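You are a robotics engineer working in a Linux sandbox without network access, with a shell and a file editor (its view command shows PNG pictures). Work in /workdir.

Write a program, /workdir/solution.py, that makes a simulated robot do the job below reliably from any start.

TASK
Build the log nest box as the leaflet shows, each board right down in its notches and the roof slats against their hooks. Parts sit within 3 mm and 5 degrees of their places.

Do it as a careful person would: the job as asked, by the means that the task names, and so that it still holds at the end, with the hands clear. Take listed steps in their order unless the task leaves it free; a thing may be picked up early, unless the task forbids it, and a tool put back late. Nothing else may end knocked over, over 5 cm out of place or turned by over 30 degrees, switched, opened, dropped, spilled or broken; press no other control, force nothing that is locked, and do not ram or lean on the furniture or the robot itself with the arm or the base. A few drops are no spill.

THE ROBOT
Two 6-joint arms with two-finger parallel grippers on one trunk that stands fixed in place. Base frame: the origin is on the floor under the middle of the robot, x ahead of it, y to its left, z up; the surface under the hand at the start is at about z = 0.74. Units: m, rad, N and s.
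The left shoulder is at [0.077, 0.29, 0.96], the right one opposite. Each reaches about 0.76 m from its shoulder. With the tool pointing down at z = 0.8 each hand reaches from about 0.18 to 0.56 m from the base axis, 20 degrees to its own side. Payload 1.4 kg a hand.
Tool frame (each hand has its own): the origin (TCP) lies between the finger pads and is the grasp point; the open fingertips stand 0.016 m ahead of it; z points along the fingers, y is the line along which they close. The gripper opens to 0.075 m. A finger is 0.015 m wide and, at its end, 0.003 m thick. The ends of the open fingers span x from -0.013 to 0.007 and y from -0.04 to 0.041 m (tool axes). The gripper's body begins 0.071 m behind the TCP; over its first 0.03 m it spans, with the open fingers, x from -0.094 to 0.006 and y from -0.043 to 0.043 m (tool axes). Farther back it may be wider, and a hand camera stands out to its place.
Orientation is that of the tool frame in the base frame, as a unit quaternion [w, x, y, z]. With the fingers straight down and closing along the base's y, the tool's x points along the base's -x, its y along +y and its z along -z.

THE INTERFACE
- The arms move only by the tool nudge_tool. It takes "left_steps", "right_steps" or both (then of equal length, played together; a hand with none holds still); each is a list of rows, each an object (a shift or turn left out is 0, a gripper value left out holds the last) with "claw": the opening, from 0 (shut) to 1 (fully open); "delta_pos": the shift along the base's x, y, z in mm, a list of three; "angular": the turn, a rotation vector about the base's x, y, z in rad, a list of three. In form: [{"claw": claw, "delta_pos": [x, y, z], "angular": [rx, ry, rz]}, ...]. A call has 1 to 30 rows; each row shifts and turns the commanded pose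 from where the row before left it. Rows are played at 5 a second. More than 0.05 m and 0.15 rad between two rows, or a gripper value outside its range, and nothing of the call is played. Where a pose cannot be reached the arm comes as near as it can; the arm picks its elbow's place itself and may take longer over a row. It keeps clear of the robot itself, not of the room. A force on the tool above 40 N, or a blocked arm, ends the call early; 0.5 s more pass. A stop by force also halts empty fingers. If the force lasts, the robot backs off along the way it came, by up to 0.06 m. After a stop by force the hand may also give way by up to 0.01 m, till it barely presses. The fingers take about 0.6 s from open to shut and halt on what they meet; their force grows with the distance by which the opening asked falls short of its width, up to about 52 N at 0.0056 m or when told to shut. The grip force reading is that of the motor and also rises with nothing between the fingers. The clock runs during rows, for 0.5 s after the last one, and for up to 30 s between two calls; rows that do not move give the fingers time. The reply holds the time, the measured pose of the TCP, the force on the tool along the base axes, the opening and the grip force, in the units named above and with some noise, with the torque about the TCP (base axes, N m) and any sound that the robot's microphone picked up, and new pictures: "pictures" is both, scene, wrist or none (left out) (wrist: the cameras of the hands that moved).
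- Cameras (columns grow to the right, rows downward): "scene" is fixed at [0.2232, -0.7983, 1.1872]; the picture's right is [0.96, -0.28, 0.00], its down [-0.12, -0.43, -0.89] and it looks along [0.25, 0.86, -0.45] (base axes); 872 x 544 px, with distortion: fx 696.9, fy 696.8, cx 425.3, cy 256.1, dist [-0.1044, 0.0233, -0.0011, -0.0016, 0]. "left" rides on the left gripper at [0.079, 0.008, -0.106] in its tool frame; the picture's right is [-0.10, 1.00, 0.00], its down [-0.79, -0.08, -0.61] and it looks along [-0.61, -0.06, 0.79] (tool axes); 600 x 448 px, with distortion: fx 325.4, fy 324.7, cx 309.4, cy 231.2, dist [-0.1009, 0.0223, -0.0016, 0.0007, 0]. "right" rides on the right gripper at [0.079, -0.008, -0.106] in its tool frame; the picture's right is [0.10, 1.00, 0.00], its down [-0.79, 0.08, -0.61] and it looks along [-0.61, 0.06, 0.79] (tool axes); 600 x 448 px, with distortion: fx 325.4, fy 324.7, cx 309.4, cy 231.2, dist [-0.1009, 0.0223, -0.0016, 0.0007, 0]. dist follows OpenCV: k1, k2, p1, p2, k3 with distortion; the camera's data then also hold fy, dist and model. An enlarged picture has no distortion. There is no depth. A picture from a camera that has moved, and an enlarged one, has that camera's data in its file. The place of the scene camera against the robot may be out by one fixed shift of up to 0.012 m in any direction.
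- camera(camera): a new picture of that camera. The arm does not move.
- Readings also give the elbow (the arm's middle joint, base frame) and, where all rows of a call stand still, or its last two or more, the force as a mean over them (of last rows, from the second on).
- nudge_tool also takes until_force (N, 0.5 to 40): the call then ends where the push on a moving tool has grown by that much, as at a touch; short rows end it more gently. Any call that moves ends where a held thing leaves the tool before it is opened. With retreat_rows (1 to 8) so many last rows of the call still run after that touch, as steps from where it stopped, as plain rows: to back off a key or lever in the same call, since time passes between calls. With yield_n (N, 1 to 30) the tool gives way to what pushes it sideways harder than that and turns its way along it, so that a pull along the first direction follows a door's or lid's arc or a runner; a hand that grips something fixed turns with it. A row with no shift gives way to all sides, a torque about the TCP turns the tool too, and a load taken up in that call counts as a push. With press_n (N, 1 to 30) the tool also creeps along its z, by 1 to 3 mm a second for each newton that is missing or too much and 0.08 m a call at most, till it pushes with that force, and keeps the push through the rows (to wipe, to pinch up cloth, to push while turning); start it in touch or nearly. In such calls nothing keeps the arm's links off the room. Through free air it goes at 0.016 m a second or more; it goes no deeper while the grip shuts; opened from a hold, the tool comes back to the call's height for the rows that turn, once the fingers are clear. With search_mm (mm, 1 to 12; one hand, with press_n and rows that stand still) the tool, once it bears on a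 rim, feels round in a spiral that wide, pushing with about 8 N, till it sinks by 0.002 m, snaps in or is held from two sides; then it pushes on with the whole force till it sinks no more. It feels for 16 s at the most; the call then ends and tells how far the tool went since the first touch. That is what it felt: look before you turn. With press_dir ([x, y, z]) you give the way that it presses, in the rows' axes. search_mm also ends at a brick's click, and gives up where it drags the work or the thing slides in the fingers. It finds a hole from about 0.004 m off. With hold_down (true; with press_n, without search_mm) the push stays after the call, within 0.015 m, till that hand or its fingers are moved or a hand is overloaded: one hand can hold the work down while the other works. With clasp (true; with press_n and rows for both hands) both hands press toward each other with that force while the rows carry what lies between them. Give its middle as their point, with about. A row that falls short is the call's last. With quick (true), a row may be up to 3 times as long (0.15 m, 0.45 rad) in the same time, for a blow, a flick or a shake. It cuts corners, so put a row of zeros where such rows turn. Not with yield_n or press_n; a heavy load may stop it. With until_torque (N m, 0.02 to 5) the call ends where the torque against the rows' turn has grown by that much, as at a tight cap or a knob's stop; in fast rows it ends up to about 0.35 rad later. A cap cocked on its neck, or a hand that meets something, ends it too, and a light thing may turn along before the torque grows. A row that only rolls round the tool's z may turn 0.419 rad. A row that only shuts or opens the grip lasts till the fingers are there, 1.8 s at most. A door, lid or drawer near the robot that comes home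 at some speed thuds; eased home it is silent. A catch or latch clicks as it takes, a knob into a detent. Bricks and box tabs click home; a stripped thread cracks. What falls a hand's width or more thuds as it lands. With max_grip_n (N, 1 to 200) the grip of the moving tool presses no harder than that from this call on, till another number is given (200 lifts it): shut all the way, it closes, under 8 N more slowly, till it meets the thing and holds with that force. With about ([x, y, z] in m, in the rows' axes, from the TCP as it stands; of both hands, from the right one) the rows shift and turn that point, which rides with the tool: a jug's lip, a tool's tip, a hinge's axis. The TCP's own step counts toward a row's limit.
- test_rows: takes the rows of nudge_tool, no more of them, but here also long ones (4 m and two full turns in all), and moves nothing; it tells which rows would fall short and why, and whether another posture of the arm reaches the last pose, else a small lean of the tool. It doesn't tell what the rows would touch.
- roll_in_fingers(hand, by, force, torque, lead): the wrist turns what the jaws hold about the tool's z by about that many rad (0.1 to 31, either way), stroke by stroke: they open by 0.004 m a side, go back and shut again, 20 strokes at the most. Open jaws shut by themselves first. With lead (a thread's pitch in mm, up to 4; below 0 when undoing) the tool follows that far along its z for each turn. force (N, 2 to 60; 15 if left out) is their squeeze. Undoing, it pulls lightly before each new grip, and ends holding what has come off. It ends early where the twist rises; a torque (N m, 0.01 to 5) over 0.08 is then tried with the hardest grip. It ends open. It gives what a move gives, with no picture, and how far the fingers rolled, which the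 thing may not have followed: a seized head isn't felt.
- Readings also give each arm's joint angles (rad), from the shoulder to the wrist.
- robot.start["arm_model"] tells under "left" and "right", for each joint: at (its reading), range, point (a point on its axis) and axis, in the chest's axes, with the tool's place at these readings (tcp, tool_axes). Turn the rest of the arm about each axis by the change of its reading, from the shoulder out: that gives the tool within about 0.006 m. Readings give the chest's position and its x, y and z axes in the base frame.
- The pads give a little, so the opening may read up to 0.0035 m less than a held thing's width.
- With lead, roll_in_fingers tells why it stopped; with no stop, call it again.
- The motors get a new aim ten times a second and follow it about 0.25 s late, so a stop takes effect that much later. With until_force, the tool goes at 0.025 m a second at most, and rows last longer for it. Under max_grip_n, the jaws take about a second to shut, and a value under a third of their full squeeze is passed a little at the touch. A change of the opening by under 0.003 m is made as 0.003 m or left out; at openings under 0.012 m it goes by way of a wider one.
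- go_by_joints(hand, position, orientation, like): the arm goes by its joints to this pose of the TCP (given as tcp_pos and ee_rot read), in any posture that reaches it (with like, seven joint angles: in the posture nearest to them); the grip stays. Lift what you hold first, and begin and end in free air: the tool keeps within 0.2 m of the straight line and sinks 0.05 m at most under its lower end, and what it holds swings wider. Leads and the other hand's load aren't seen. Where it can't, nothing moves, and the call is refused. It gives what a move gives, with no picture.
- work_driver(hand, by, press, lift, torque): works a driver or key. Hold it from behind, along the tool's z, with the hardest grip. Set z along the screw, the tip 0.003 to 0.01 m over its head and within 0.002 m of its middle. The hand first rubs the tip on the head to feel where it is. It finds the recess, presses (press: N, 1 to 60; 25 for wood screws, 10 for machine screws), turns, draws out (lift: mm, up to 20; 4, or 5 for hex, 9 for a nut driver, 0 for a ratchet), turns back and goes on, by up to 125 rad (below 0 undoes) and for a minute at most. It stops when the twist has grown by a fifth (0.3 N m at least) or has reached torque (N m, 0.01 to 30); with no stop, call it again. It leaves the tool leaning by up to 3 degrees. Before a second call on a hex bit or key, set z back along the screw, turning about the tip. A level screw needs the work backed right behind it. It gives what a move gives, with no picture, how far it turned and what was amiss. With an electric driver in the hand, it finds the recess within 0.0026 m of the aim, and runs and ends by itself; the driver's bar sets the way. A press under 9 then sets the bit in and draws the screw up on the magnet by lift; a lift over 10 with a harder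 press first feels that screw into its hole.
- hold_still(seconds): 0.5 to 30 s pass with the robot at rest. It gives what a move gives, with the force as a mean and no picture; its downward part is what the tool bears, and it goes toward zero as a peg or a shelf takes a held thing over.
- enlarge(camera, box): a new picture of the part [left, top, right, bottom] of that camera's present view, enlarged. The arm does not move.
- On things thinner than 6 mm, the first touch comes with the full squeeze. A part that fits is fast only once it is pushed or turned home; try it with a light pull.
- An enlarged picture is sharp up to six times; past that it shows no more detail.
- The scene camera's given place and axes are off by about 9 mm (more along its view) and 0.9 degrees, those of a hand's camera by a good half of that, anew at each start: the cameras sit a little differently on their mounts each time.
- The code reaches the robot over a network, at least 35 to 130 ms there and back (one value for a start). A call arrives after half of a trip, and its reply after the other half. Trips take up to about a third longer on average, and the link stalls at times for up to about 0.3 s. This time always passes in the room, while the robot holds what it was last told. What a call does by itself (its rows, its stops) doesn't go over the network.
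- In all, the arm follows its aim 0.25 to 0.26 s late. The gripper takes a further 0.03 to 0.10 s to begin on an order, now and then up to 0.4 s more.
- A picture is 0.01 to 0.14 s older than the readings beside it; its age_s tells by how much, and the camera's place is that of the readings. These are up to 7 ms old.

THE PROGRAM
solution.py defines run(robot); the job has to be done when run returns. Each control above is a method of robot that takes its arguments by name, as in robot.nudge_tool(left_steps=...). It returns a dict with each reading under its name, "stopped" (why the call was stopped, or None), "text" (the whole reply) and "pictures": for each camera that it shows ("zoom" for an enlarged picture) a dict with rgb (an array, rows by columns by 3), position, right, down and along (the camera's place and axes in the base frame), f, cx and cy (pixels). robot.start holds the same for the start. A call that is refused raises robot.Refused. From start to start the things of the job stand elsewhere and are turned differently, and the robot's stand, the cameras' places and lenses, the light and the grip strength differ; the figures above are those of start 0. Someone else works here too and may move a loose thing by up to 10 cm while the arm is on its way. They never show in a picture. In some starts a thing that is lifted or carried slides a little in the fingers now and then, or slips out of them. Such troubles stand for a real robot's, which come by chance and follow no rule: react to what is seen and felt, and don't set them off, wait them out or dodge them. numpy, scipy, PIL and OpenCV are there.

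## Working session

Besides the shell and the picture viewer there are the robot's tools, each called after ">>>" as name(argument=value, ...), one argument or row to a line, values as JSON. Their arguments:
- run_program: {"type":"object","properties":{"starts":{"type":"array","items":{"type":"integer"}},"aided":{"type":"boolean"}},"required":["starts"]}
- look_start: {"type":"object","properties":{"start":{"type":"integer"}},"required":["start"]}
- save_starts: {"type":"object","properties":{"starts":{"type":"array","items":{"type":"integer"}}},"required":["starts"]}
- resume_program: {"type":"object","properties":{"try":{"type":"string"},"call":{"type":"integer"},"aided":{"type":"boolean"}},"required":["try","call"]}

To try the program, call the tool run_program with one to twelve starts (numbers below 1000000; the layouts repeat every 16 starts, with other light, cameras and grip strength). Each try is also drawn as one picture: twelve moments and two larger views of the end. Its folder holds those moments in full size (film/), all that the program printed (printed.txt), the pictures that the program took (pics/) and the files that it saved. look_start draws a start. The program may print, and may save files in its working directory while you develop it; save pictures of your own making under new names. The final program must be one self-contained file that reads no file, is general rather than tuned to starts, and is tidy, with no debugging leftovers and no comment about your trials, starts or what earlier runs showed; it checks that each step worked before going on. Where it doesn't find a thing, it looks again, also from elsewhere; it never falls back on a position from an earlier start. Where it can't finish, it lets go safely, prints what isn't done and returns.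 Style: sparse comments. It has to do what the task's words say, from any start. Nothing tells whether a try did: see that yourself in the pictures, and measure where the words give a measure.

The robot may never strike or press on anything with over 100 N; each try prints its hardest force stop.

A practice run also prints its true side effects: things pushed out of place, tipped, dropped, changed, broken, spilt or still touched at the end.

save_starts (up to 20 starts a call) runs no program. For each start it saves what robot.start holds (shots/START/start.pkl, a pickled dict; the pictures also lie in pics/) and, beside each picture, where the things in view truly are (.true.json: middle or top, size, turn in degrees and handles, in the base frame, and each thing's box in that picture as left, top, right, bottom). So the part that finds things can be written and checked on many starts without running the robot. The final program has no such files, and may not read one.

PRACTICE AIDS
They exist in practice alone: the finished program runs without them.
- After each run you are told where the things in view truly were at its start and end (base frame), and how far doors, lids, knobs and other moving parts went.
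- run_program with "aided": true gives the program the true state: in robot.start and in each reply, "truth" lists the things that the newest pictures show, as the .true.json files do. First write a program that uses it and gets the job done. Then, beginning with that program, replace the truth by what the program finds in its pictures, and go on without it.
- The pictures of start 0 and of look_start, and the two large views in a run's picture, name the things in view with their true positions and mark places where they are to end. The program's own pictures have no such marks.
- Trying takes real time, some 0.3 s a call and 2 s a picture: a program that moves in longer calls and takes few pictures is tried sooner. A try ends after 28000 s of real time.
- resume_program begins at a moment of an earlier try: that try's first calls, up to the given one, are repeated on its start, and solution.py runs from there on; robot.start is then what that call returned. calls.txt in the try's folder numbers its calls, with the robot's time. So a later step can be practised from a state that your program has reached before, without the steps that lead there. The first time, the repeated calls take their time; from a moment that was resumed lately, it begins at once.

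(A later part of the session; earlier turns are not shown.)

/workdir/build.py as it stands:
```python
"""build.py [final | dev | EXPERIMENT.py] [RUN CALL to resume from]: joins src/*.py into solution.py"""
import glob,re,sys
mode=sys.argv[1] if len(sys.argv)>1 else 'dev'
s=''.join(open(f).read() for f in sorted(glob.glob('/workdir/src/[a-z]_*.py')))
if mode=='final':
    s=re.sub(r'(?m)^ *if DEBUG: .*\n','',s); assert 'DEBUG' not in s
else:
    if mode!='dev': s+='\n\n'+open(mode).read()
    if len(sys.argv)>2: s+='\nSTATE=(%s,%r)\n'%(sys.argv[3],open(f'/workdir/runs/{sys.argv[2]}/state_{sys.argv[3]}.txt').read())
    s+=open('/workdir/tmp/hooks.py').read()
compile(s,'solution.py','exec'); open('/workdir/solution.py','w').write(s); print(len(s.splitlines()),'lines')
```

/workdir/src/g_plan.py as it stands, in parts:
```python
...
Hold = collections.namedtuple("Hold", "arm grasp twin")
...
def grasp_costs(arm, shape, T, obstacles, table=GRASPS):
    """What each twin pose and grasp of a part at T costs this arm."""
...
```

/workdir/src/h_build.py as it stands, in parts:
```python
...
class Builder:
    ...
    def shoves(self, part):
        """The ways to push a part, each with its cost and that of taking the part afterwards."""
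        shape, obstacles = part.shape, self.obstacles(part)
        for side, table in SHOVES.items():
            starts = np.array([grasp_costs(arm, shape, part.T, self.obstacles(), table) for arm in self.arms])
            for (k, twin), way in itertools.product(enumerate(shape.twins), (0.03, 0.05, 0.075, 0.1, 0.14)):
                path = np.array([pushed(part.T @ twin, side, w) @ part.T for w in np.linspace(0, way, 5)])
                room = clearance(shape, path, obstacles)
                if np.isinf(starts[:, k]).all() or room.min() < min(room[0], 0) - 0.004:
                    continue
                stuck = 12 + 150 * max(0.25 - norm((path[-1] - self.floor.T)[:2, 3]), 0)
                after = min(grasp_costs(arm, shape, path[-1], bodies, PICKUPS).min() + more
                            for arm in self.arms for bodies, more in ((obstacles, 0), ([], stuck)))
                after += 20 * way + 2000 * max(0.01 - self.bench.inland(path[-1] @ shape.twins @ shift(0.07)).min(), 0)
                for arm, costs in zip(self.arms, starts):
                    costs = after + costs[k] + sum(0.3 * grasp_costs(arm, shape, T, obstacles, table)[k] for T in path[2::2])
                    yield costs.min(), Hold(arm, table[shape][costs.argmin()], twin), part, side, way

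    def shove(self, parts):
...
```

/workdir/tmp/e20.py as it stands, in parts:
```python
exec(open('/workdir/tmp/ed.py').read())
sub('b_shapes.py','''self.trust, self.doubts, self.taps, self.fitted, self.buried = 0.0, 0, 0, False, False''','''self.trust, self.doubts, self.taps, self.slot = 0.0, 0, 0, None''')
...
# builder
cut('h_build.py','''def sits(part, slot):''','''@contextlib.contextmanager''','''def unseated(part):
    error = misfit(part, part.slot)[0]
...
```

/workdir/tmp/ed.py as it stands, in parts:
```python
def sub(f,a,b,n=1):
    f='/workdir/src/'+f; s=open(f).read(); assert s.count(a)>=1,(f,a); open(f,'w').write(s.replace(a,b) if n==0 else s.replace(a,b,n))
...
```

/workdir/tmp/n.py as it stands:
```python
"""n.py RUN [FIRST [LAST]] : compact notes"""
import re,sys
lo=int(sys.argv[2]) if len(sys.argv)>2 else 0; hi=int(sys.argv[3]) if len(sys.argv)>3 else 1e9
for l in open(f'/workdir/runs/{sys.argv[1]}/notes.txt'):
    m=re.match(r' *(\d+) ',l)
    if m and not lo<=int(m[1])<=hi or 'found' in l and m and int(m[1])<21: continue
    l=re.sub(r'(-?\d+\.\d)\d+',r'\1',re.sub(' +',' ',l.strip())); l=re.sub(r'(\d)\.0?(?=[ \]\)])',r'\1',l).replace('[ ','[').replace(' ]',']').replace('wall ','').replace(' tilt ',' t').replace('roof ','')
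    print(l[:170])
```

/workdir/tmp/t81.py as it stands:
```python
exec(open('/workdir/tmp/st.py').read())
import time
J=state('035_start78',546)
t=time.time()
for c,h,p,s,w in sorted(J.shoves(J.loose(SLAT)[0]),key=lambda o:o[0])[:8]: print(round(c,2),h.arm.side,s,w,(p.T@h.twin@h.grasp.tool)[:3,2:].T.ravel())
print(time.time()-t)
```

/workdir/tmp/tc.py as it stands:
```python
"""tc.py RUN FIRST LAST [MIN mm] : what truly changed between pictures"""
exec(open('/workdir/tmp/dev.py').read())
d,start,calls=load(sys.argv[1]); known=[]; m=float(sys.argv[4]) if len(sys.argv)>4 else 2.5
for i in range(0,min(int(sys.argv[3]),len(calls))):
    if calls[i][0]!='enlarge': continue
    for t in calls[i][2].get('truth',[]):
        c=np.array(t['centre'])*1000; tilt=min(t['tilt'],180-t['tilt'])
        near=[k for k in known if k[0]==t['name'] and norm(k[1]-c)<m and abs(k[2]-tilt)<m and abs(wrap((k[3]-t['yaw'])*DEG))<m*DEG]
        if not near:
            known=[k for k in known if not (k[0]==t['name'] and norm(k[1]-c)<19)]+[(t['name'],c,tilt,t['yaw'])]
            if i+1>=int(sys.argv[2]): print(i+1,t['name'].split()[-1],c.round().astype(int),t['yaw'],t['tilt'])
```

```bash
cd /workdir && cat > tmp/e1.py <<'EOF'
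exec(open('tmp/ed.py').read())
sub('h_build.py', '''                for arm, costs in zip(self.arms, starts):
                    costs = after + costs[k] + sum(0.3 * grasp_costs(arm, shape, T, obstacles, table)[k] for T in path[2::2])
                    yield costs.min(), Hold(arm, table[shape][costs.argmin()], twin), part, side, way
''', '''                for arm, costs in zip(self.arms, starts[:, k]):
                    best = {shape: [table[shape][g] for g in np.argsort(costs)[:30]]}
                    costs = np.sort(costs)[:30] + sum(0.3 * grasp_costs(arm, shape, T, obstacles, best)[k] for T in path[2::2])
                    yield after + costs.min(), Hold(arm, best[shape][costs.argmin()], twin), part, side, way
''')
EOF
python tmp/e1.py; OMP_NUM_THREADS=1 python tmp/t81.py; python build.py dev 035_start78 546
```

```text
8.82 right 1 0.14 [ 0.33  0.48 -0.81  0.61 -0.04  0.77]
10.31 right 1 0.1 [ 0.33  0.48 -0.81  0.61 -0.04  0.77]
34.83 right 1 0.075 [ 0.33  0.48 -0.81  0.61 -0.04  0.77]
35.97 right 1 0.05 [ 0.33  0.48 -0.81  0.61 -0.04  0.77]
36.94 right 1 0.03 [ 0.33  0.48 -0.81  0.61 -0.04  0.77]
38.44 right 0 0.14 [ 0.56  0.47 -0.68  0.62 -0.07  0.77]
40.86 right 0 0.1 [ 0.56  0.47 -0.68  0.62 -0.07  0.77]
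40.91 right 0 0.03 [ 0.56  0.47 -0.68  0.62 -0.07  0.77]
4.572487831115723
2332 lines
```

>>> resume_program(
  try="035_start78",
  call=546,
  aided=true,
)

```text
start 78: the program ran to its end; ended at 929 s after 96 calls; force stops 0; side effects: none; picture: runs/038_start78/film.png
truly, at the start (base frame, m): nest box floor middle [0.485, 0.046, 0.767], turned -89.0 degrees; notched wall board middle [0.362, 0.22, 0.77], turned 1.0 degrees; notched wall board middle [0.534, 0.222, 0.77], turned 1.0 degrees; notched wall board middle [0.362, 0.265, 0.77], turned 1.0 degrees; notched wall board middle [0.534, 0.267, 0.77], turned 1.0 degrees; notched wall board middle [0.362, 0.31, 0.77], turned 1.0 degrees; notched wall board middle [0.534, 0.312, 0.77], turned 1.0 degrees; notched wall board middle [0.361, 0.355, 0.77], turned 1.0 degrees; notched wall board middle [0.533, 0.357, 0.77], turned 1.0 degrees; notched wall board middle [0.361, 0.4, 0.77], turned 1.0 degrees; notched wall board middle [0.533, 0.402, 0.77], turned 1.0 degrees; entrance gable middle [0.369, -0.3, 0.781], turned 1.0 degrees; plain gable middle [0.537, -0.298, 0.781], turned 1.0 degrees; green roof slat middle [0.367, -0.13, 0.757], turned -89.0 degrees; green roof slat middle [0.537, -0.128, 0.757], turned -89.0 degrees; green roof slat middle [0.368, -0.21, 0.757], turned -89.0 degrees
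truly, at the end (base frame, m): nest box floor middle [0.485, 0.046, 0.767], turned -89.0 degrees; notched wall board middle [0.538, 0.045, 0.845], turned 91.0 degrees; notched wall board middle [0.485, 0.098, 0.785], turned 1.0 degrees; notched wall board middle [0.434, 0.045, 0.805], turned -89.0 degrees; notched wall board middle [0.486, -0.006, 0.785], turned 1.0 degrees; notched wall board middle [0.485, 0.097, 0.825], turned 1.0 degrees; notched wall board middle [0.538, 0.046, 0.805], turned -89.0 degrees; notched wall board middle [0.434, 0.044, 0.845], turned -89.0 degrees; notched wall board middle [0.487, -0.007, 0.825], turned 1.0 degrees; notched wall board middle [0.487, -0.007, 0.864], turned 1.0 degrees; notched wall board middle [0.486, 0.097, 0.864], turned 1.0 degrees; entrance gable middle [0.539, 0.046, 0.896], turned 91.0 degrees; plain gable middle [0.434, 0.045, 0.896], turned 90.0 degrees; green roof slat middle [0.485, 0.103, 0.895], turned -89.0 degrees; green roof slat middle [0.487, 0.072, 0.917], turned -89.0 degrees; green roof slat middle [0.487, 0.018, 0.917], turned -89.0 degrees
BUG
<<run_path>.Shape object at 0x7fdb51a878a0>
BUG
<<run_path>.Shape object at 0x7fdb51a878a0>
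The nest box is built.
calls 96, real 472 s, in calls 427 s
```

```bash
cd /workdir && python tmp/n.py 038_start78 | cut -c1-150 | grep -v "refind\|outlook\|watch\|line " | head -50; python tmp/tc.py 038_start78 0 40 | tail -n +16; python build.py dev
```

```text
546 inspect [541.2 -59.7 754.1] right (547 -106.3 873.8 | 94.9 t24.4)
548 inspect [541.2 -59.7 754.1] right (544.5 -99.3 896.4 | 90.9 t20.9)
550 shove 8.8 1 0.1
552 take right slat (541.3 -59.7 754.1 | -3.4 t0.1) tool (606.4 -37.5 768.9 | 176.6 t35.5) moved [0 0 0]
558 choose slat 7 6.2
560 take right slat (520.7 -97.1 758.9 | -86.6 t6.2) tool (524.5 -162.7 765.6 | -86.6 t44.2) moved [-0.9 1.7 2.1]
563 gap 36.8 [0.3 0.7 1.2] [-0 -0.1 0]
569 take left slat (373.6 -72.9 995.3 | 68.5 t21.4) tool (380 -45.6 1002.1 | 46.3 t61) moved [-0 0 -0]
573 gap 37 [0 0.2 -0.1] [-0.1 0.2 -0]
580 hover True [-2.9 1.6 43.7]
583 entry True [0.5 4.5 33.4]
591 down [2.5 -1.7 1.1] [-0.2 -0.4 -0.4] play [-0.6 1.1]
595 down [1.5 -0.2 0.1] [0 -0.1 -0.2] play [-0.5 1.8]
599 placed [-1.7 0.9 0.2] [0 -0.1 0] 0 (489.2 44.1 749.4 | 90.3 t0.1)
599 choose ridge 8 0.8
601 take left ridge (332.4 43.8 750.7 | -90 t0.5) tool (332 65.5 792.6 | 89.8 t30) moved [0 0 -0]
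605 gap 41 [-0.8 -0 0.2] [-0.1 -0.1 0]
609 hover True [-3.7 -0.6 44.2]
612 entry True [-0.8 0.2 30.3]
620 wriggle 0 [0.2 0 0.5 0 0.2 0.1]
623 down [0.1 -0 1.1] [-0.3 -0.3 0] play [-1.6 0.9]
623 square [-1.9 0.9 0]
628 placed [-0.9 0.2 0.9] [0.3 0 -0.2] 0 (489.2 44.1 749.4 | 90.3 t0.1)
628 inspect [489.5 13.9 899.3] left (487.7 50 1006.2 | -90.9 t19.9)
631 inspect [489.2 73.8 899.4] left (490.7 124 1004.6 | -97.3 t27.3)
633 end [-0.6 -1.4 0.6] [-0.9 -1.8 0.7] [-0.7 1 0.6] [0.6 -0 1.3] [-2 0.7 0.4] [1.4 -0.5 1.5] [-0.9 0.3 1]
633 TROUBLE Traceback (most recent call last):
self.step()
~~~~~~~~~^^
Builder.step = lambda self: (snapshot(self.bench), plain_step(self))[1]
~~~~~~~~~~^^^^^^
self.tap(part, part.slot)
~~~~~~~~^^^^^^^^^^^^^^^^^
tool = self.reach(Hold(arm, SHOVES[SLAT][g], twin), part, raised)
~~~~~~^^^^^^
KeyError: <<run_path>.Shape object at 0x7fdb51a878a0>

633 inspect [489.5 13.7 899.3] left (489.2 80.4 993 | -94.2 t36.9)
635 inspect [489.2 73.8 899.4] left (493.6 126.3 1024.2 | -79.9 t26.6)
637 end [-0.6 -1.4 0.6] [-0.9 -1.8 0.7] [-0.7 1.1 0.6] [0.4 -0 1.3] [-2 0.7 0.3] [1.3 -0.5 1.5] [-1 0.2 1]
637 TROUBLE Traceback (most recent call last):
self.step()
~~~~~~~~~^^
Builder.step = lambda self: (snapshot(self.bench), plain_step(self))[1]
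~~~~~~~~~~^^^^^^
self.tap(part, part.slot)
~~~~~~~~^^^^^^^^^^^^^^^^^
tool = self.reach(Hold(arm, SHOVES[SLAT][g], twin), part, raised)
~~~~~~^^^^^^
KeyError: <<run_path>.Shape object at 0x7fdb51a878a0>
2 stick [398 872 817] -94.0 0
2330 linesTraceback (most recent call last):
  File "/workdir/tmp/tc.py", line 7, in <module>
    c=np.array(t['centre'])*1000; tilt=min(t['tilt'],180-t['tilt'])
                                           ~^^^^^^^^
KeyError: 'tilt'
```

```bash
cd /workdir && sed -i 's/SHOVES\[SLAT\]\[g\]/SHOVES[0][SLAT][g]/' src/h_build.py && grep -n "SHOVES" src/*.py | cut -c1-140; python build.py dev; df -h /workdir | tail -1
```

```text
src/g_plan.py:88:SHOVES = {side: {shape: make_shoves(shape, side) for shape in PICKUPS} for side in (0, 1, -1)}
src/h_build.py:262:        for side, table in SHOVES.items():
src/h_build.py:469:        costs = np.sum([[grasp_costs(arm, SLAT, part.T @ twin @ shift(way), obstacles, SHOVES[0])[0] for arm in self.arms
src/h_build.py:477:        tool = self.reach(Hold(arm, SHOVES[0][SLAT][g], twin), part, raised)
2330 lines
/dev/vda        252G   17G   65G  21% /
```

>>> run_program(
  starts=[82,89,90,91,92,93,94,95,96,97,98,99],
  aided=true,
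)

```text
start 82: the program ran to its end; ended at 909 s after 653 calls; force stops 0; side effects: none; picture: runs/039_start82/film.png
truly, at the start (base frame, m): nest box floor middle [0.418, -0.092, 0.767], turned -169.0 degrees; notched wall board middle [0.311, 0.106, 0.77], turned -8.0 degrees; notched wall board middle [0.482, 0.081, 0.77], turned -8.0 degrees; notched wall board middle [0.318, 0.15, 0.77], turned -8.0 degrees; notched wall board middle [0.488, 0.125, 0.77], turned -8.0 degrees; notched wall board middle [0.324, 0.195, 0.77], turned -8.0 degrees; notched wall board middle [0.495, 0.17, 0.77], turned -8.0 degrees; notched wall board middle [0.331, 0.239, 0.77], turned -8.0 degrees; notched wall board middle [0.501, 0.214, 0.77], turned -8.0 degrees; notched wall board middle [0.338, 0.284, 0.77], turned -8.0 degrees; notched wall board middle [0.508, 0.259, 0.77], turned -8.0 degrees; entrance gable middle [0.238, -0.409, 0.781], turned -8.0 degrees; plain gable middle [0.404, -0.433, 0.781], turned -8.0 degrees; green roof slat middle [0.268, -0.216, 0.757], turned -92.0 degrees; green roof slat middle [0.43, -0.265, 0.757], turned -98.0 degrees; green roof slat middle [0.25, -0.32, 0.757], turned -98.0 degrees
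truly, at the end (base frame, m): nest box floor middle [0.409, -0.068, 0.767], turned -84.0 degrees; notched wall board middle [0.415, -0.119, 0.825], turned 6.0 degrees; notched wall board middle [0.415, -0.12, 0.785], turned 6.0 degrees; notched wall board middle [0.415, -0.12, 0.864], turned -175.0 degrees; notched wall board middle [0.404, -0.016, 0.785], turned 6.0 degrees; notched wall board middle [0.358, -0.073, 0.805], turned -84.0 degrees; notched wall board middle [0.461, -0.063, 0.805], turned -84.0 degrees; notched wall board middle [0.404, -0.016, 0.825], turned 6.0 degrees; notched wall board middle [0.358, -0.073, 0.845], turned -84.0 degrees; notched wall board middle [0.405, -0.016, 0.864], turned 5.0 degrees; notched wall board middle [0.462, -0.063, 0.845], turned -84.0 degrees; entrance gable middle [0.462, -0.063, 0.896], turned -85.0 degrees; plain gable middle [0.358, -0.073, 0.896], turned 95.0 degrees; green roof slat middle [0.412, -0.098, 0.92], turned 95.0 degrees; green roof slat middle [0.404, -0.01, 0.895], turned -85.0 degrees; green roof slat middle [0.415, -0.126, 0.895], turned -85.0 degrees
a roof slat slipped out of the right hand
The nest box is built.
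calls 653, real 2891 s, in calls 2643 s

start 89: the program ran to its end; ended at 778 s after 539 calls; force stops 0; side effects: none; picture: runs/039_start89/film.png
truly, at the start (base frame, m): nest box floor middle [0.416, -0.029, 0.767], turned -84.0 degrees; notched wall board middle [0.276, 0.132, 0.77], turned 6.0 degrees; notched wall board middle [0.447, 0.151, 0.77], turned 6.0 degrees; notched wall board middle [0.271, 0.176, 0.77], turned 6.0 degrees; notched wall board middle [0.442, 0.195, 0.77], turned 6.0 degrees; notched wall board middle [0.266, 0.221, 0.77], turned 6.0 degrees; notched wall board middle [0.437, 0.24, 0.77], turned 6.0 degrees; notched wall board middle [0.261, 0.266, 0.77], turned 6.0 degrees; notched wall board middle [0.432, 0.285, 0.77], turned 6.0 degrees; notched wall board middle [0.256, 0.311, 0.77], turned 6.0 degrees; notched wall board middle [0.427, 0.33, 0.77], turned 6.0 degrees; entrance gable middle [0.336, -0.385, 0.781], turned 6.0 degrees; plain gable middle [0.503, -0.366, 0.781], turned 6.0 degrees; green roof slat middle [0.316, -0.216, 0.757], turned -84.0 degrees; green roof slat middle [0.485, -0.197, 0.757], turned -84.0 degrees; green roof slat middle [0.324, -0.326, 0.757], turned -94.0 degrees
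truly, at the end (base frame, m): nest box floor middle [0.416, -0.029, 0.767], turned -84.0 degrees; notched wall board middle [0.422, -0.081, 0.825], turned 6.0 degrees; notched wall board middle [0.422, -0.081, 0.785], turned 6.0 degrees; notched wall board middle [0.41, 0.023, 0.785], turned 6.0 degrees; notched wall board middle [0.468, -0.024, 0.805], turned -84.0 degrees; notched wall board middle [0.364, -0.035, 0.805], turned -84.0 degrees; notched wall board middle [0.365, -0.034, 0.845], turned -84.0 degrees; notched wall board middle [0.411, 0.023, 0.825], turned 6.0 degrees; notched wall board middle [0.468, -0.023, 0.845], turned -84.0 degrees; notched wall board middle [0.411, 0.023, 0.864], turned 6.0 degrees; notched wall board middle [0.422, -0.08, 0.864], turned 6.0 degrees; entrance gable middle [0.365, -0.034, 0.896], turned 96.0 degrees; plain gable middle [0.468, -0.023, 0.896], turned 96.0 degrees; green roof slat middle [0.422, -0.087, 0.895], turned -84.0 degrees; green roof slat middle [0.41, 0.029, 0.895], turned 96.0 degrees; green roof slat middle [0.419, -0.056, 0.917], turned -84.0 degrees
the roof slat is not where it was
the roof slat is not where it was
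The nest box is built.
calls 539, real 2576 s, in calls 2339 s

start 90: the program ran to its end; ended at 742 s after 555 calls; force stops 0; side effects: none; picture: runs/039_start90/film.png
truly, at the start (base frame, m): nest box floor middle [0.43, -0.06, 0.767], turned 5.0 degrees; notched wall board middle [0.307, 0.154, 0.77], turned 1.0 degrees; notched wall board middle [0.553, 0.101, 0.77], turned -6.0 degrees; notched wall board middle [0.306, 0.199, 0.77], turned 1.0 degrees; notched wall board middle [0.478, 0.201, 0.77], turned 1.0 degrees; notched wall board middle [0.306, 0.244, 0.77], turned 1.0 degrees; notched wall board middle [0.478, 0.246, 0.77], turned 1.0 degrees; notched wall board middle [0.306, 0.289, 0.77], turned 1.0 degrees; notched wall board middle [0.478, 0.291, 0.77], turned 1.0 degrees; notched wall board middle [0.305, 0.334, 0.77], turned 1.0 degrees; notched wall board middle [0.477, 0.336, 0.77], turned 1.0 degrees; entrance gable middle [0.314, -0.366, 0.781], turned 1.0 degrees; plain gable middle [0.482, -0.364, 0.781], turned 1.0 degrees; green roof slat middle [0.311, -0.196, 0.757], turned -89.0 degrees; green roof slat middle [0.48, -0.209, 0.757], turned -93.0 degrees; green roof slat middle [0.312, -0.276, 0.757], turned -89.0 degrees
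truly, at the end (base frame, m): nest box floor middle [0.412, -0.078, 0.767], turned 90.0 degrees; notched wall board middle [0.412, -0.13, 0.864], turned 180.0 degrees; notched wall board middle [0.412, -0.13, 0.785], turned 0.0 degrees; notched wall board middle [0.36, -0.078, 0.805], turned -90.0 degrees; notched wall board middle [0.464, -0.078, 0.805], turned -90.0 degrees; notched wall board middle [0.412, -0.026, 0.785], turned 0.0 degrees; notched wall board middle [0.412, -0.13, 0.825], turned 0.0 degrees; notched wall board middle [0.412, -0.026, 0.825], turned 0.0 degrees; notched wall board middle [0.464, -0.079, 0.845], turned -90.0 degrees; notched wall board middle [0.36, -0.078, 0.845], turned -90.0 degrees; notched wall board middle [0.413, -0.026, 0.864], turned 0.0 degrees; entrance gable middle [0.36, -0.078, 0.896], turned 90.0 degrees; plain gable middle [0.465, -0.078, 0.896], turned 90.0 degrees; green roof slat middle [0.411, -0.02, 0.895], turned 90.0 degrees; green roof slat middle [0.412, -0.136, 0.895], turned -90.0 degrees; green roof slat middle [0.412, -0.105, 0.917], turned -90.0 degrees
The nest box is built.
calls 555, real 2508 s, in calls 2275 s

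start 91: the program ran to its end; ended at 814 s after 569 calls; force stops 0; side effects: none; picture: runs/039_start91/film.png
truly, at the start (base frame, m): nest box floor middle [0.476, -0.09, 0.767], turned -121.0 degrees; notched wall board middle [0.391, 0.119, 0.77], turned -7.0 degrees; notched wall board middle [0.562, 0.098, 0.77], turned -7.0 degrees; notched wall board middle [0.397, 0.164, 0.77], turned -7.0 degrees; notched wall board middle [0.568, 0.143, 0.77], turned -7.0 degrees; notched wall board middle [0.402, 0.209, 0.77], turned -7.0 degrees; notched wall board middle [0.573, 0.188, 0.77], turned -7.0 degrees; notched wall board middle [0.408, 0.253, 0.77], turned -7.0 degrees; notched wall board middle [0.578, 0.233, 0.77], turned -7.0 degrees; notched wall board middle [0.413, 0.298, 0.77], turned -7.0 degrees; notched wall board middle [0.584, 0.277, 0.77], turned -7.0 degrees; entrance gable middle [0.331, -0.397, 0.781], turned -7.0 degrees; plain gable middle [0.498, -0.417, 0.781], turned -7.0 degrees; green roof slat middle [0.35, -0.228, 0.757], turned -97.0 degrees; green roof slat middle [0.519, -0.249, 0.757], turned -97.0 degrees; green roof slat middle [0.341, -0.308, 0.757], turned -97.0 degrees
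truly, at the end (base frame, m): nest box floor middle [0.476, -0.09, 0.767], turned -122.0 degrees; notched wall board middle [0.52, -0.118, 0.805], turned 58.0 degrees; notched wall board middle [0.449, -0.134, 0.785], turned -32.0 degrees; notched wall board middle [0.52, -0.119, 0.845], turned 57.0 degrees; notched wall board middle [0.504, -0.046, 0.785], turned -32.0 degrees; notched wall board middle [0.433, -0.062, 0.805], turned -122.0 degrees; notched wall board middle [0.504, -0.046, 0.825], turned -33.0 degrees; notched wall board middle [0.433, -0.062, 0.845], turned -123.0 degrees; notched wall board middle [0.449, -0.134, 0.825], turned -33.0 degrees; notched wall board middle [0.448, -0.134, 0.864], turned -33.0 degrees; notched wall board middle [0.505, -0.047, 0.864], turned -33.0 degrees; entrance gable middle [0.433, -0.061, 0.896], turned 57.0 degrees; plain gable middle [0.52, -0.118, 0.896], turned 57.0 degrees; green roof slat middle [0.445, -0.139, 0.895], turned -123.0 degrees; green roof slat middle [0.508, -0.041, 0.895], turned 57.0 degrees; green roof slat middle [0.491, -0.067, 0.917], turned 57.0 degrees
the roof slat has moved
The nest box is built.
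calls 569, real 2781 s, in calls 2526 s

start 92: the program ran to its end; ended at 708 s after 544 calls; force stops 0; side effects: none; picture: runs/039_start92/film.png
truly, at the start (base frame, m): nest box floor middle [0.454, -0.105, 0.767], turned -101.0 degrees; notched wall board middle [0.37, 0.09, 0.77], turned -11.0 degrees; notched wall board middle [0.539, 0.056, 0.77], turned -11.0 degrees; notched wall board middle [0.379, 0.134, 0.77], turned -11.0 degrees; notched wall board middle [0.548, 0.1, 0.77], turned -11.0 degrees; notched wall board middle [0.388, 0.178, 0.77], turned -11.0 degrees; notched wall board middle [0.557, 0.144, 0.77], turned -11.0 degrees; notched wall board middle [0.397, 0.223, 0.77], turned -11.0 degrees; notched wall board middle [0.565, 0.188, 0.77], turned -11.0 degrees; notched wall board middle [0.406, 0.267, 0.77], turned -11.0 degrees; notched wall board middle [0.574, 0.233, 0.77], turned -11.0 degrees; entrance gable middle [0.269, -0.42, 0.781], turned -11.0 degrees; plain gable middle [0.434, -0.453, 0.781], turned -11.0 degrees; green roof slat middle [0.302, -0.253, 0.757], turned -101.0 degrees; green roof slat middle [0.468, -0.287, 0.757], turned -101.0 degrees; green roof slat middle [0.286, -0.331, 0.757], turned -101.0 degrees
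truly, at the end (base frame, m): nest box floor middle [0.454, -0.105, 0.767], turned -101.0 degrees; notched wall board middle [0.506, -0.116, 0.805], turned 78.0 degrees; notched wall board middle [0.465, -0.054, 0.785], turned -12.0 degrees; notched wall board middle [0.506, -0.116, 0.845], turned 78.0 degrees; notched wall board middle [0.404, -0.095, 0.805], turned -102.0 degrees; notched wall board middle [0.444, -0.156, 0.785], turned -12.0 degrees; notched wall board middle [0.465, -0.055, 0.825], turned -12.0 degrees; notched wall board middle [0.445, -0.156, 0.825], turned -12.0 degrees; notched wall board middle [0.404, -0.095, 0.845], turned -102.0 degrees; notched wall board middle [0.445, -0.157, 0.864], turned -12.0 degrees; notched wall board middle [0.466, -0.055, 0.864], turned -11.0 degrees; entrance gable middle [0.404, -0.096, 0.896], turned 78.0 degrees; plain gable middle [0.506, -0.116, 0.896], turned 79.0 degrees; green roof slat middle [0.46, -0.08, 0.917], turned -101.0 degrees; green roof slat middle [0.443, -0.163, 0.895], turned -101.0 degrees; green roof slat middle [0.465, -0.049, 0.895], turned -101.0 degrees
the roof slat is not where it was
The nest box is built.
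calls 544, real 2492 s, in calls 2279 s

start 93: the program ran to its end; ended at 1143 s after 875 calls; force stops 0; side effects: none; picture: runs/039_start93/film.png
truly, at the start (base frame, m): nest box floor middle [0.437, -0.154, 0.767], turned 81.0 degrees; notched wall board middle [0.385, 0.058, 0.77], turned -15.0 degrees; notched wall board middle [0.551, 0.013, 0.77], turned -15.0 degrees; notched wall board middle [0.397, 0.102, 0.77], turned -15.0 degrees; notched wall board middle [0.563, 0.057, 0.77], turned -15.0 degrees; notched wall board middle [0.409, 0.145, 0.77], turned -15.0 degrees; notched wall board middle [0.575, 0.1, 0.77], turned -15.0 degrees; notched wall board middle [0.421, 0.189, 0.77], turned -15.0 degrees; notched wall board middle [0.587, 0.143, 0.77], turned -15.0 degrees; notched wall board middle [0.433, 0.232, 0.77], turned -15.0 degrees; notched wall board middle [0.599, 0.187, 0.77], turned -15.0 degrees; entrance gable middle [0.251, -0.444, 0.781], turned -15.0 degrees; plain gable middle [0.413, -0.488, 0.781], turned -15.0 degrees; green roof slat middle [0.295, -0.28, 0.757], turned -105.0 degrees; green roof slat middle [0.459, -0.324, 0.757], turned -105.0 degrees; green roof slat middle [0.273, -0.357, 0.757], turned -105.0 degrees
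truly, at the end (base frame, m): nest box floor middle [0.46, -0.103, 0.767], turned 73.0 degrees; notched wall board middle [0.51, -0.118, 0.805], turned 73.0 degrees; notched wall board middle [0.445, -0.153, 0.785], turned -17.0 degrees; notched wall board middle [0.51, -0.117, 0.845], turned 74.0 degrees; notched wall board middle [0.475, -0.053, 0.785], turned -17.0 degrees; notched wall board middle [0.41, -0.088, 0.805], turned -107.0 degrees; notched wall board middle [0.475, -0.053, 0.825], turned -16.0 degrees; notched wall board middle [0.446, -0.153, 0.825], turned -16.0 degrees; notched wall board middle [0.41, -0.089, 0.845], turned -106.0 degrees; notched wall board middle [0.446, -0.153, 0.864], turned -16.0 degrees; notched wall board middle [0.474, -0.053, 0.864], turned -16.0 degrees; entrance gable middle [0.41, -0.089, 0.896], turned 74.0 degrees; plain gable middle [0.51, -0.117, 0.896], turned 74.0 degrees; green roof slat middle [0.476, -0.047, 0.895], turned -106.0 degrees; green roof slat middle [0.444, -0.159, 0.895], turned -106.0 degrees; green roof slat middle [0.467, -0.077, 0.917], turned 74.0 degrees
the gable would not go down
the gable would not go down
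a roof slat slipped out of the right hand
The nest box is built.
calls 875, real 3714 s, in calls 3399 s

start 94: the program ran to its end; ended at 714 s after 556 calls; force stops 0; side effects: none; picture: runs/039_start94/film.png
truly, at the start (base frame, m): nest box floor middle [0.485, 0.046, 0.767], turned -89.0 degrees; notched wall board middle [0.362, 0.22, 0.77], turned 1.0 degrees; notched wall board middle [0.534, 0.222, 0.77], turned 1.0 degrees; notched wall board middle [0.362, 0.265, 0.77], turned 1.0 degrees; notched wall board middle [0.534, 0.267, 0.77], turned 1.0 degrees; notched wall board middle [0.362, 0.31, 0.77], turned 1.0 degrees; notched wall board middle [0.534, 0.312, 0.77], turned 1.0 degrees; notched wall board middle [0.361, 0.355, 0.77], turned 1.0 degrees; notched wall board middle [0.533, 0.357, 0.77], turned 1.0 degrees; notched wall board middle [0.361, 0.4, 0.77], turned 1.0 degrees; notched wall board middle [0.533, 0.402, 0.77], turned 1.0 degrees; entrance gable middle [0.369, -0.3, 0.781], turned 1.0 degrees; plain gable middle [0.537, -0.298, 0.781], turned 1.0 degrees; green roof slat middle [0.367, -0.13, 0.757], turned -89.0 degrees; green roof slat middle [0.537, -0.128, 0.757], turned -89.0 degrees; green roof slat middle [0.368, -0.21, 0.757], turned -89.0 degrees
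truly, at the end (base frame, m): nest box floor middle [0.485, 0.046, 0.767], turned -89.0 degrees; notched wall board middle [0.486, -0.006, 0.785], turned 0.0 degrees; notched wall board middle [0.485, 0.098, 0.785], turned 1.0 degrees; notched wall board middle [0.433, 0.046, 0.805], turned -90.0 degrees; notched wall board middle [0.537, 0.046, 0.805], turned -90.0 degrees; notched wall board middle [0.485, 0.098, 0.825], turned 0.0 degrees; notched wall board middle [0.485, -0.006, 0.825], turned 0.0 degrees; notched wall board middle [0.537, 0.046, 0.845], turned -90.0 degrees; notched wall board middle [0.433, 0.046, 0.845], turned -90.0 degrees; notched wall board middle [0.484, -0.006, 0.864], turned 0.0 degrees; notched wall board middle [0.485, 0.098, 0.864], turned 0.0 degrees; entrance gable middle [0.537, 0.046, 0.896], turned 90.0 degrees; plain gable middle [0.432, 0.046, 0.896], turned 90.0 degrees; green roof slat middle [0.485, 0.104, 0.895], turned -90.0 degrees; green roof slat middle [0.484, -0.012, 0.895], turned -90.0 degrees; green roof slat middle [0.484, 0.019, 0.917], turned -90.0 degrees
the roof slat is not where it was
the roof slat is not where it was
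The nest box is built.
calls 556, real 2494 s, in calls 2269 s

start 95: the program ran to its end; ended at 762 s after 572 calls; force stops 0; side effects: none; picture: runs/039_start95/film.png
truly, at the start (base frame, m): nest box floor middle [0.462, 0.015, 0.767], turned 100.0 degrees; notched wall board middle [0.331, 0.167, 0.77], turned 15.0 degrees; notched wall board middle [0.497, 0.211, 0.77], turned 15.0 degrees; notched wall board middle [0.32, 0.211, 0.77], turned 15.0 degrees; notched wall board middle [0.486, 0.255, 0.77], turned 15.0 degrees; notched wall board middle [0.308, 0.254, 0.77], turned 15.0 degrees; notched wall board middle [0.474, 0.298, 0.77], turned 15.0 degrees; notched wall board middle [0.297, 0.298, 0.77], turned 15.0 degrees; notched wall board middle [0.463, 0.342, 0.77], turned 15.0 degrees; notched wall board middle [0.285, 0.341, 0.77], turned 15.0 degrees; notched wall board middle [0.451, 0.385, 0.77], turned 15.0 degrees; entrance gable middle [0.466, -0.335, 0.781], turned 15.0 degrees; plain gable middle [0.629, -0.292, 0.781], turned 15.0 degrees; green roof slat middle [0.422, -0.171, 0.757], turned -75.0 degrees; green roof slat middle [0.586, -0.127, 0.757], turned -75.0 degrees; green roof slat middle [0.442, -0.248, 0.757], turned -75.0 degrees
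truly, at the end (base frame, m): nest box floor middle [0.463, 0.014, 0.767], turned 100.0 degrees; notched wall board middle [0.454, 0.066, 0.785], turned 10.0 degrees; notched wall board middle [0.472, -0.037, 0.785], turned 10.0 degrees; notched wall board middle [0.412, 0.006, 0.845], turned -80.0 degrees; notched wall board middle [0.514, 0.023, 0.805], turned -80.0 degrees; notched wall board middle [0.412, 0.005, 0.805], turned -80.0 degrees; notched wall board middle [0.472, -0.037, 0.825], turned 10.0 degrees; notched wall board middle [0.455, 0.065, 0.864], turned 9.0 degrees; notched wall board middle [0.515, 0.023, 0.845], turned -80.0 degrees; notched wall board middle [0.455, 0.065, 0.825], turned 10.0 degrees; notched wall board middle [0.472, -0.037, 0.864], turned 9.0 degrees; entrance gable middle [0.515, 0.023, 0.896], turned 99.0 degrees; plain gable middle [0.412, 0.006, 0.896], turned 99.0 degrees; green roof slat middle [0.471, -0.043, 0.895], turned -81.0 degrees; green roof slat middle [0.453, 0.072, 0.895], turned 99.0 degrees; green roof slat middle [0.466, -0.013, 0.917], turned -81.0 degrees
The nest box is built.
calls 572, real 2681 s, in calls 2479 s

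start 96: the program ran to its end; ended at 716 s after 572 calls; force stops 0; side effects: none; picture: runs/039_start96/film.png
truly, at the start (base frame, m): nest box floor middle [0.393, 0.032, 0.767], turned -26.0 degrees; notched wall board middle [0.27, 0.191, 0.77], turned 0.0 degrees; notched wall board middle [0.442, 0.19, 0.77], turned 0.0 degrees; notched wall board middle [0.27, 0.236, 0.77], turned 0.0 degrees; notched wall board middle [0.442, 0.235, 0.77], turned 0.0 degrees; notched wall board middle [0.27, 0.281, 0.77], turned 0.0 degrees; notched wall board middle [0.442, 0.28, 0.77], turned 0.0 degrees; notched wall board middle [0.27, 0.326, 0.77], turned 0.0 degrees; notched wall board middle [0.442, 0.325, 0.77], turned 0.0 degrees; notched wall board middle [0.27, 0.371, 0.77], turned 0.0 degrees; notched wall board middle [0.442, 0.37, 0.77], turned 0.0 degrees; entrance gable middle [0.272, -0.329, 0.781], turned 0.0 degrees; plain gable middle [0.44, -0.33, 0.781], turned 0.0 degrees; green roof slat middle [0.271, -0.159, 0.757], turned -90.0 degrees; green roof slat middle [0.441, -0.16, 0.757], turned -90.0 degrees; green roof slat middle [0.271, -0.239, 0.757], turned -90.0 degrees
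truly, at the end (base frame, m): nest box floor middle [0.382, 0.059, 0.767], turned -90.0 degrees; notched wall board middle [0.382, 0.007, 0.785], turned 0.0 degrees; notched wall board middle [0.383, 0.111, 0.785], turned 0.0 degrees; notched wall board middle [0.434, 0.059, 0.805], turned -90.0 degrees; notched wall board middle [0.33, 0.059, 0.805], turned -90.0 degrees; notched wall board middle [0.382, 0.11, 0.825], turned 0.0 degrees; notched wall board middle [0.383, 0.006, 0.825], turned 0.0 degrees; notched wall board middle [0.331, 0.058, 0.845], turned -90.0 degrees; notched wall board middle [0.434, 0.058, 0.845], turned -90.0 degrees; notched wall board middle [0.383, 0.11, 0.864], turned 0.0 degrees; notched wall board middle [0.383, 0.006, 0.864], turned 0.0 degrees; entrance gable middle [0.331, 0.058, 0.896], turned -90.0 degrees; plain gable middle [0.435, 0.058, 0.896], turned 90.0 degrees; green roof slat middle [0.382, 0.116, 0.895], turned 90.0 degrees; green roof slat middle [0.382, 0.085, 0.917], turned -90.0 degrees; green roof slat middle [0.381, 0.031, 0.917], turned -90.0 degrees
The nest box is built.
calls 572, real 2490 s, in calls 2253 s

start 97: the program ran to its end; ended at 735 s after 564 calls; force stops 0; side effects: none; picture: runs/039_start97/film.png
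truly, at the start (base frame, m): nest box floor middle [0.432, -0.012, 0.767], turned -87.0 degrees; notched wall board middle [0.302, 0.156, 0.77], turned 3.0 degrees; notched wall board middle [0.587, 0.104, 0.752], turned 76.0 degrees; notched wall board middle [0.299, 0.201, 0.77], turned 3.0 degrees; notched wall board middle [0.471, 0.21, 0.77], turned 3.0 degrees; notched wall board middle [0.297, 0.246, 0.77], turned 3.0 degrees; notched wall board middle [0.469, 0.255, 0.77], turned 3.0 degrees; notched wall board middle [0.295, 0.291, 0.77], turned 3.0 degrees; notched wall board middle [0.466, 0.3, 0.77], turned 3.0 degrees; notched wall board middle [0.292, 0.336, 0.77], turned 3.0 degrees; notched wall board middle [0.464, 0.345, 0.77], turned 3.0 degrees; entrance gable middle [0.331, -0.363, 0.781], turned 3.0 degrees; plain gable middle [0.499, -0.354, 0.781], turned 3.0 degrees; green roof slat middle [0.321, -0.193, 0.757], turned -87.0 degrees; green roof slat middle [0.491, -0.184, 0.757], turned -87.0 degrees; green roof slat middle [0.325, -0.273, 0.757], turned -87.0 degrees
truly, at the end (base frame, m): nest box floor middle [0.432, -0.013, 0.767], turned -87.0 degrees; notched wall board middle [0.429, 0.039, 0.785], turned 3.0 degrees; notched wall board middle [0.435, -0.065, 0.785], turned 3.0 degrees; notched wall board middle [0.38, -0.016, 0.805], turned -87.0 degrees; notched wall board middle [0.484, -0.011, 0.805], turned -87.0 degrees; notched wall board middle [0.429, 0.038, 0.825], turned 3.0 degrees; notched wall board middle [0.434, -0.065, 0.825], turned 3.0 degrees; notched wall board middle [0.38, -0.016, 0.845], turned -87.0 degrees; notched wall board middle [0.484, -0.011, 0.845], turned -87.0 degrees; notched wall board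 middle [0.429, 0.039, 0.864], turned 2.0 degrees; notched wall board middle [0.434, -0.065, 0.864], turned 2.0 degrees; entrance gable middle [0.484, -0.011, 0.896], turned -88.0 degrees; plain gable middle [0.38, -0.016, 0.896], turned 92.0 degrees; green roof slat middle [0.429, 0.045, 0.895], turned -88.0 degrees; green roof slat middle [0.434, -0.071, 0.895], turned -88.0 degrees; green roof slat middle [0.432, -0.04, 0.917], turned -88.0 degrees
The nest box is built.
calls 564, real 2630 s, in calls 2430 s

start 98: the program ran to its end; ended at 850 s after 600 calls; force stops 0; side effects: none; picture: runs/039_start98/film.png
truly, at the start (base frame, m): nest box floor middle [0.418, -0.092, 0.767], turned -169.0 degrees; notched wall board middle [0.311, 0.106, 0.77], turned -8.0 degrees; notched wall board middle [0.482, 0.081, 0.77], turned -8.0 degrees; notched wall board middle [0.318, 0.15, 0.77], turned -8.0 degrees; notched wall board middle [0.488, 0.125, 0.77], turned -8.0 degrees; notched wall board middle [0.324, 0.195, 0.77], turned -8.0 degrees; notched wall board middle [0.495, 0.17, 0.77], turned -8.0 degrees; notched wall board middle [0.331, 0.239, 0.77], turned -8.0 degrees; notched wall board middle [0.501, 0.214, 0.77], turned -8.0 degrees; notched wall board middle [0.338, 0.284, 0.77], turned -8.0 degrees; notched wall board middle [0.508, 0.259, 0.77], turned -8.0 degrees; entrance gable middle [0.238, -0.409, 0.781], turned -8.0 degrees; plain gable middle [0.404, -0.433, 0.781], turned -8.0 degrees; green roof slat middle [0.268, -0.216, 0.757], turned -92.0 degrees; green roof slat middle [0.43, -0.265, 0.757], turned -98.0 degrees; green roof slat middle [0.25, -0.32, 0.757], turned -98.0 degrees
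truly, at the end (base frame, m): nest box floor middle [0.41, -0.062, 0.767], turned 157.0 degrees; notched wall board middle [0.458, -0.082, 0.864], turned 68.0 degrees; notched wall board middle [0.458, -0.083, 0.785], turned 67.0 degrees; notched wall board middle [0.458, -0.083, 0.825], turned -113.0 degrees; notched wall board middle [0.362, -0.043, 0.785], turned -113.0 degrees; notched wall board middle [0.43, -0.015, 0.805], turned -23.0 degrees; notched wall board middle [0.39, -0.111, 0.805], turned -22.0 degrees; notched wall board middle [0.362, -0.043, 0.825], turned -113.0 degrees; notched wall board middle [0.43, -0.015, 0.845], turned -22.0 degrees; notched wall board middle [0.362, -0.043, 0.864], turned -112.0 degrees; notched wall board middle [0.391, -0.111, 0.845], turned -22.0 degrees; entrance gable middle [0.43, -0.014, 0.896], turned 158.0 degrees; plain gable middle [0.391, -0.111, 0.896], turned -22.0 degrees; green roof slat middle [0.384, -0.054, 0.917], turned -22.0 degrees; green roof slat middle [0.356, -0.042, 0.895], turned -22.0 degrees; green roof slat middle [0.464, -0.085, 0.895], turned 158.0 degrees
The nest box is built.
calls 600, real 2876 s, in calls 2620 s

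start 99: the program ran to its end; ended at 805 s after 582 calls; force stops 0; side effects: none; picture: runs/039_start99/film.png
truly, at the start (base frame, m): nest box floor middle [0.39, 0.011, 0.767], turned -92.0 degrees; notched wall board middle [0.257, 0.133, 0.77], turned 2.0 degrees; notched wall board middle [0.541, 0.08, 0.746], turned -85.0 degrees; notched wall board middle [0.255, 0.178, 0.77], turned 2.0 degrees; notched wall board middle [0.427, 0.183, 0.77], turned 2.0 degrees; notched wall board middle [0.254, 0.223, 0.77], turned 2.0 degrees; notched wall board middle [0.426, 0.228, 0.77], turned 2.0 degrees; notched wall board middle [0.253, 0.268, 0.77], turned 2.0 degrees; notched wall board middle [0.425, 0.273, 0.77], turned 2.0 degrees; notched wall board middle [0.252, 0.313, 0.77], turned 2.0 degrees; notched wall board middle [0.424, 0.318, 0.77], turned 2.0 degrees; entrance gable middle [0.273, -0.387, 0.781], turned 2.0 degrees; plain gable middle [0.441, -0.382, 0.781], turned 2.0 degrees; green roof slat middle [0.268, -0.217, 0.757], turned -88.0 degrees; green roof slat middle [0.438, -0.212, 0.757], turned -88.0 degrees; green roof slat middle [0.27, -0.297, 0.757], turned -88.0 degrees
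truly, at the end (base frame, m): nest box floor middle [0.386, -0.007, 0.767], turned -15.0 degrees; notched wall board middle [0.372, -0.057, 0.805], turned 165.0 degrees; notched wall board middle [0.335, 0.007, 0.785], turned -105.0 degrees; notched wall board middle [0.436, -0.02, 0.785], turned 75.0 degrees; notched wall board middle [0.399, 0.043, 0.805], turned -15.0 degrees; notched wall board middle [0.436, -0.02, 0.825], turned 75.0 degrees; notched wall board middle [0.336, 0.007, 0.825], turned -105.0 degrees; notched wall board middle [0.336, 0.007, 0.864], turned -105.0 degrees; notched wall board middle [0.373, -0.057, 0.845], turned -15.0 degrees; notched wall board middle [0.436, -0.02, 0.864], turned 75.0 degrees; notched wall board middle [0.399, 0.044, 0.845], turned -15.0 degrees; entrance gable middle [0.373, -0.057, 0.896], turned -15.0 degrees; plain gable middle [0.399, 0.044, 0.896], turned -15.0 degrees; green roof slat middle [0.442, -0.023, 0.895], turned 165.0 degrees; green roof slat middle [0.33, 0.009, 0.895], turned -15.0 degrees; green roof slat middle [0.36, -0.001, 0.917], turned -15.0 degrees
a wall board slipped out of the left hand
The nest box is built.
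calls 582, real 2715 s, in calls 2470 s
```

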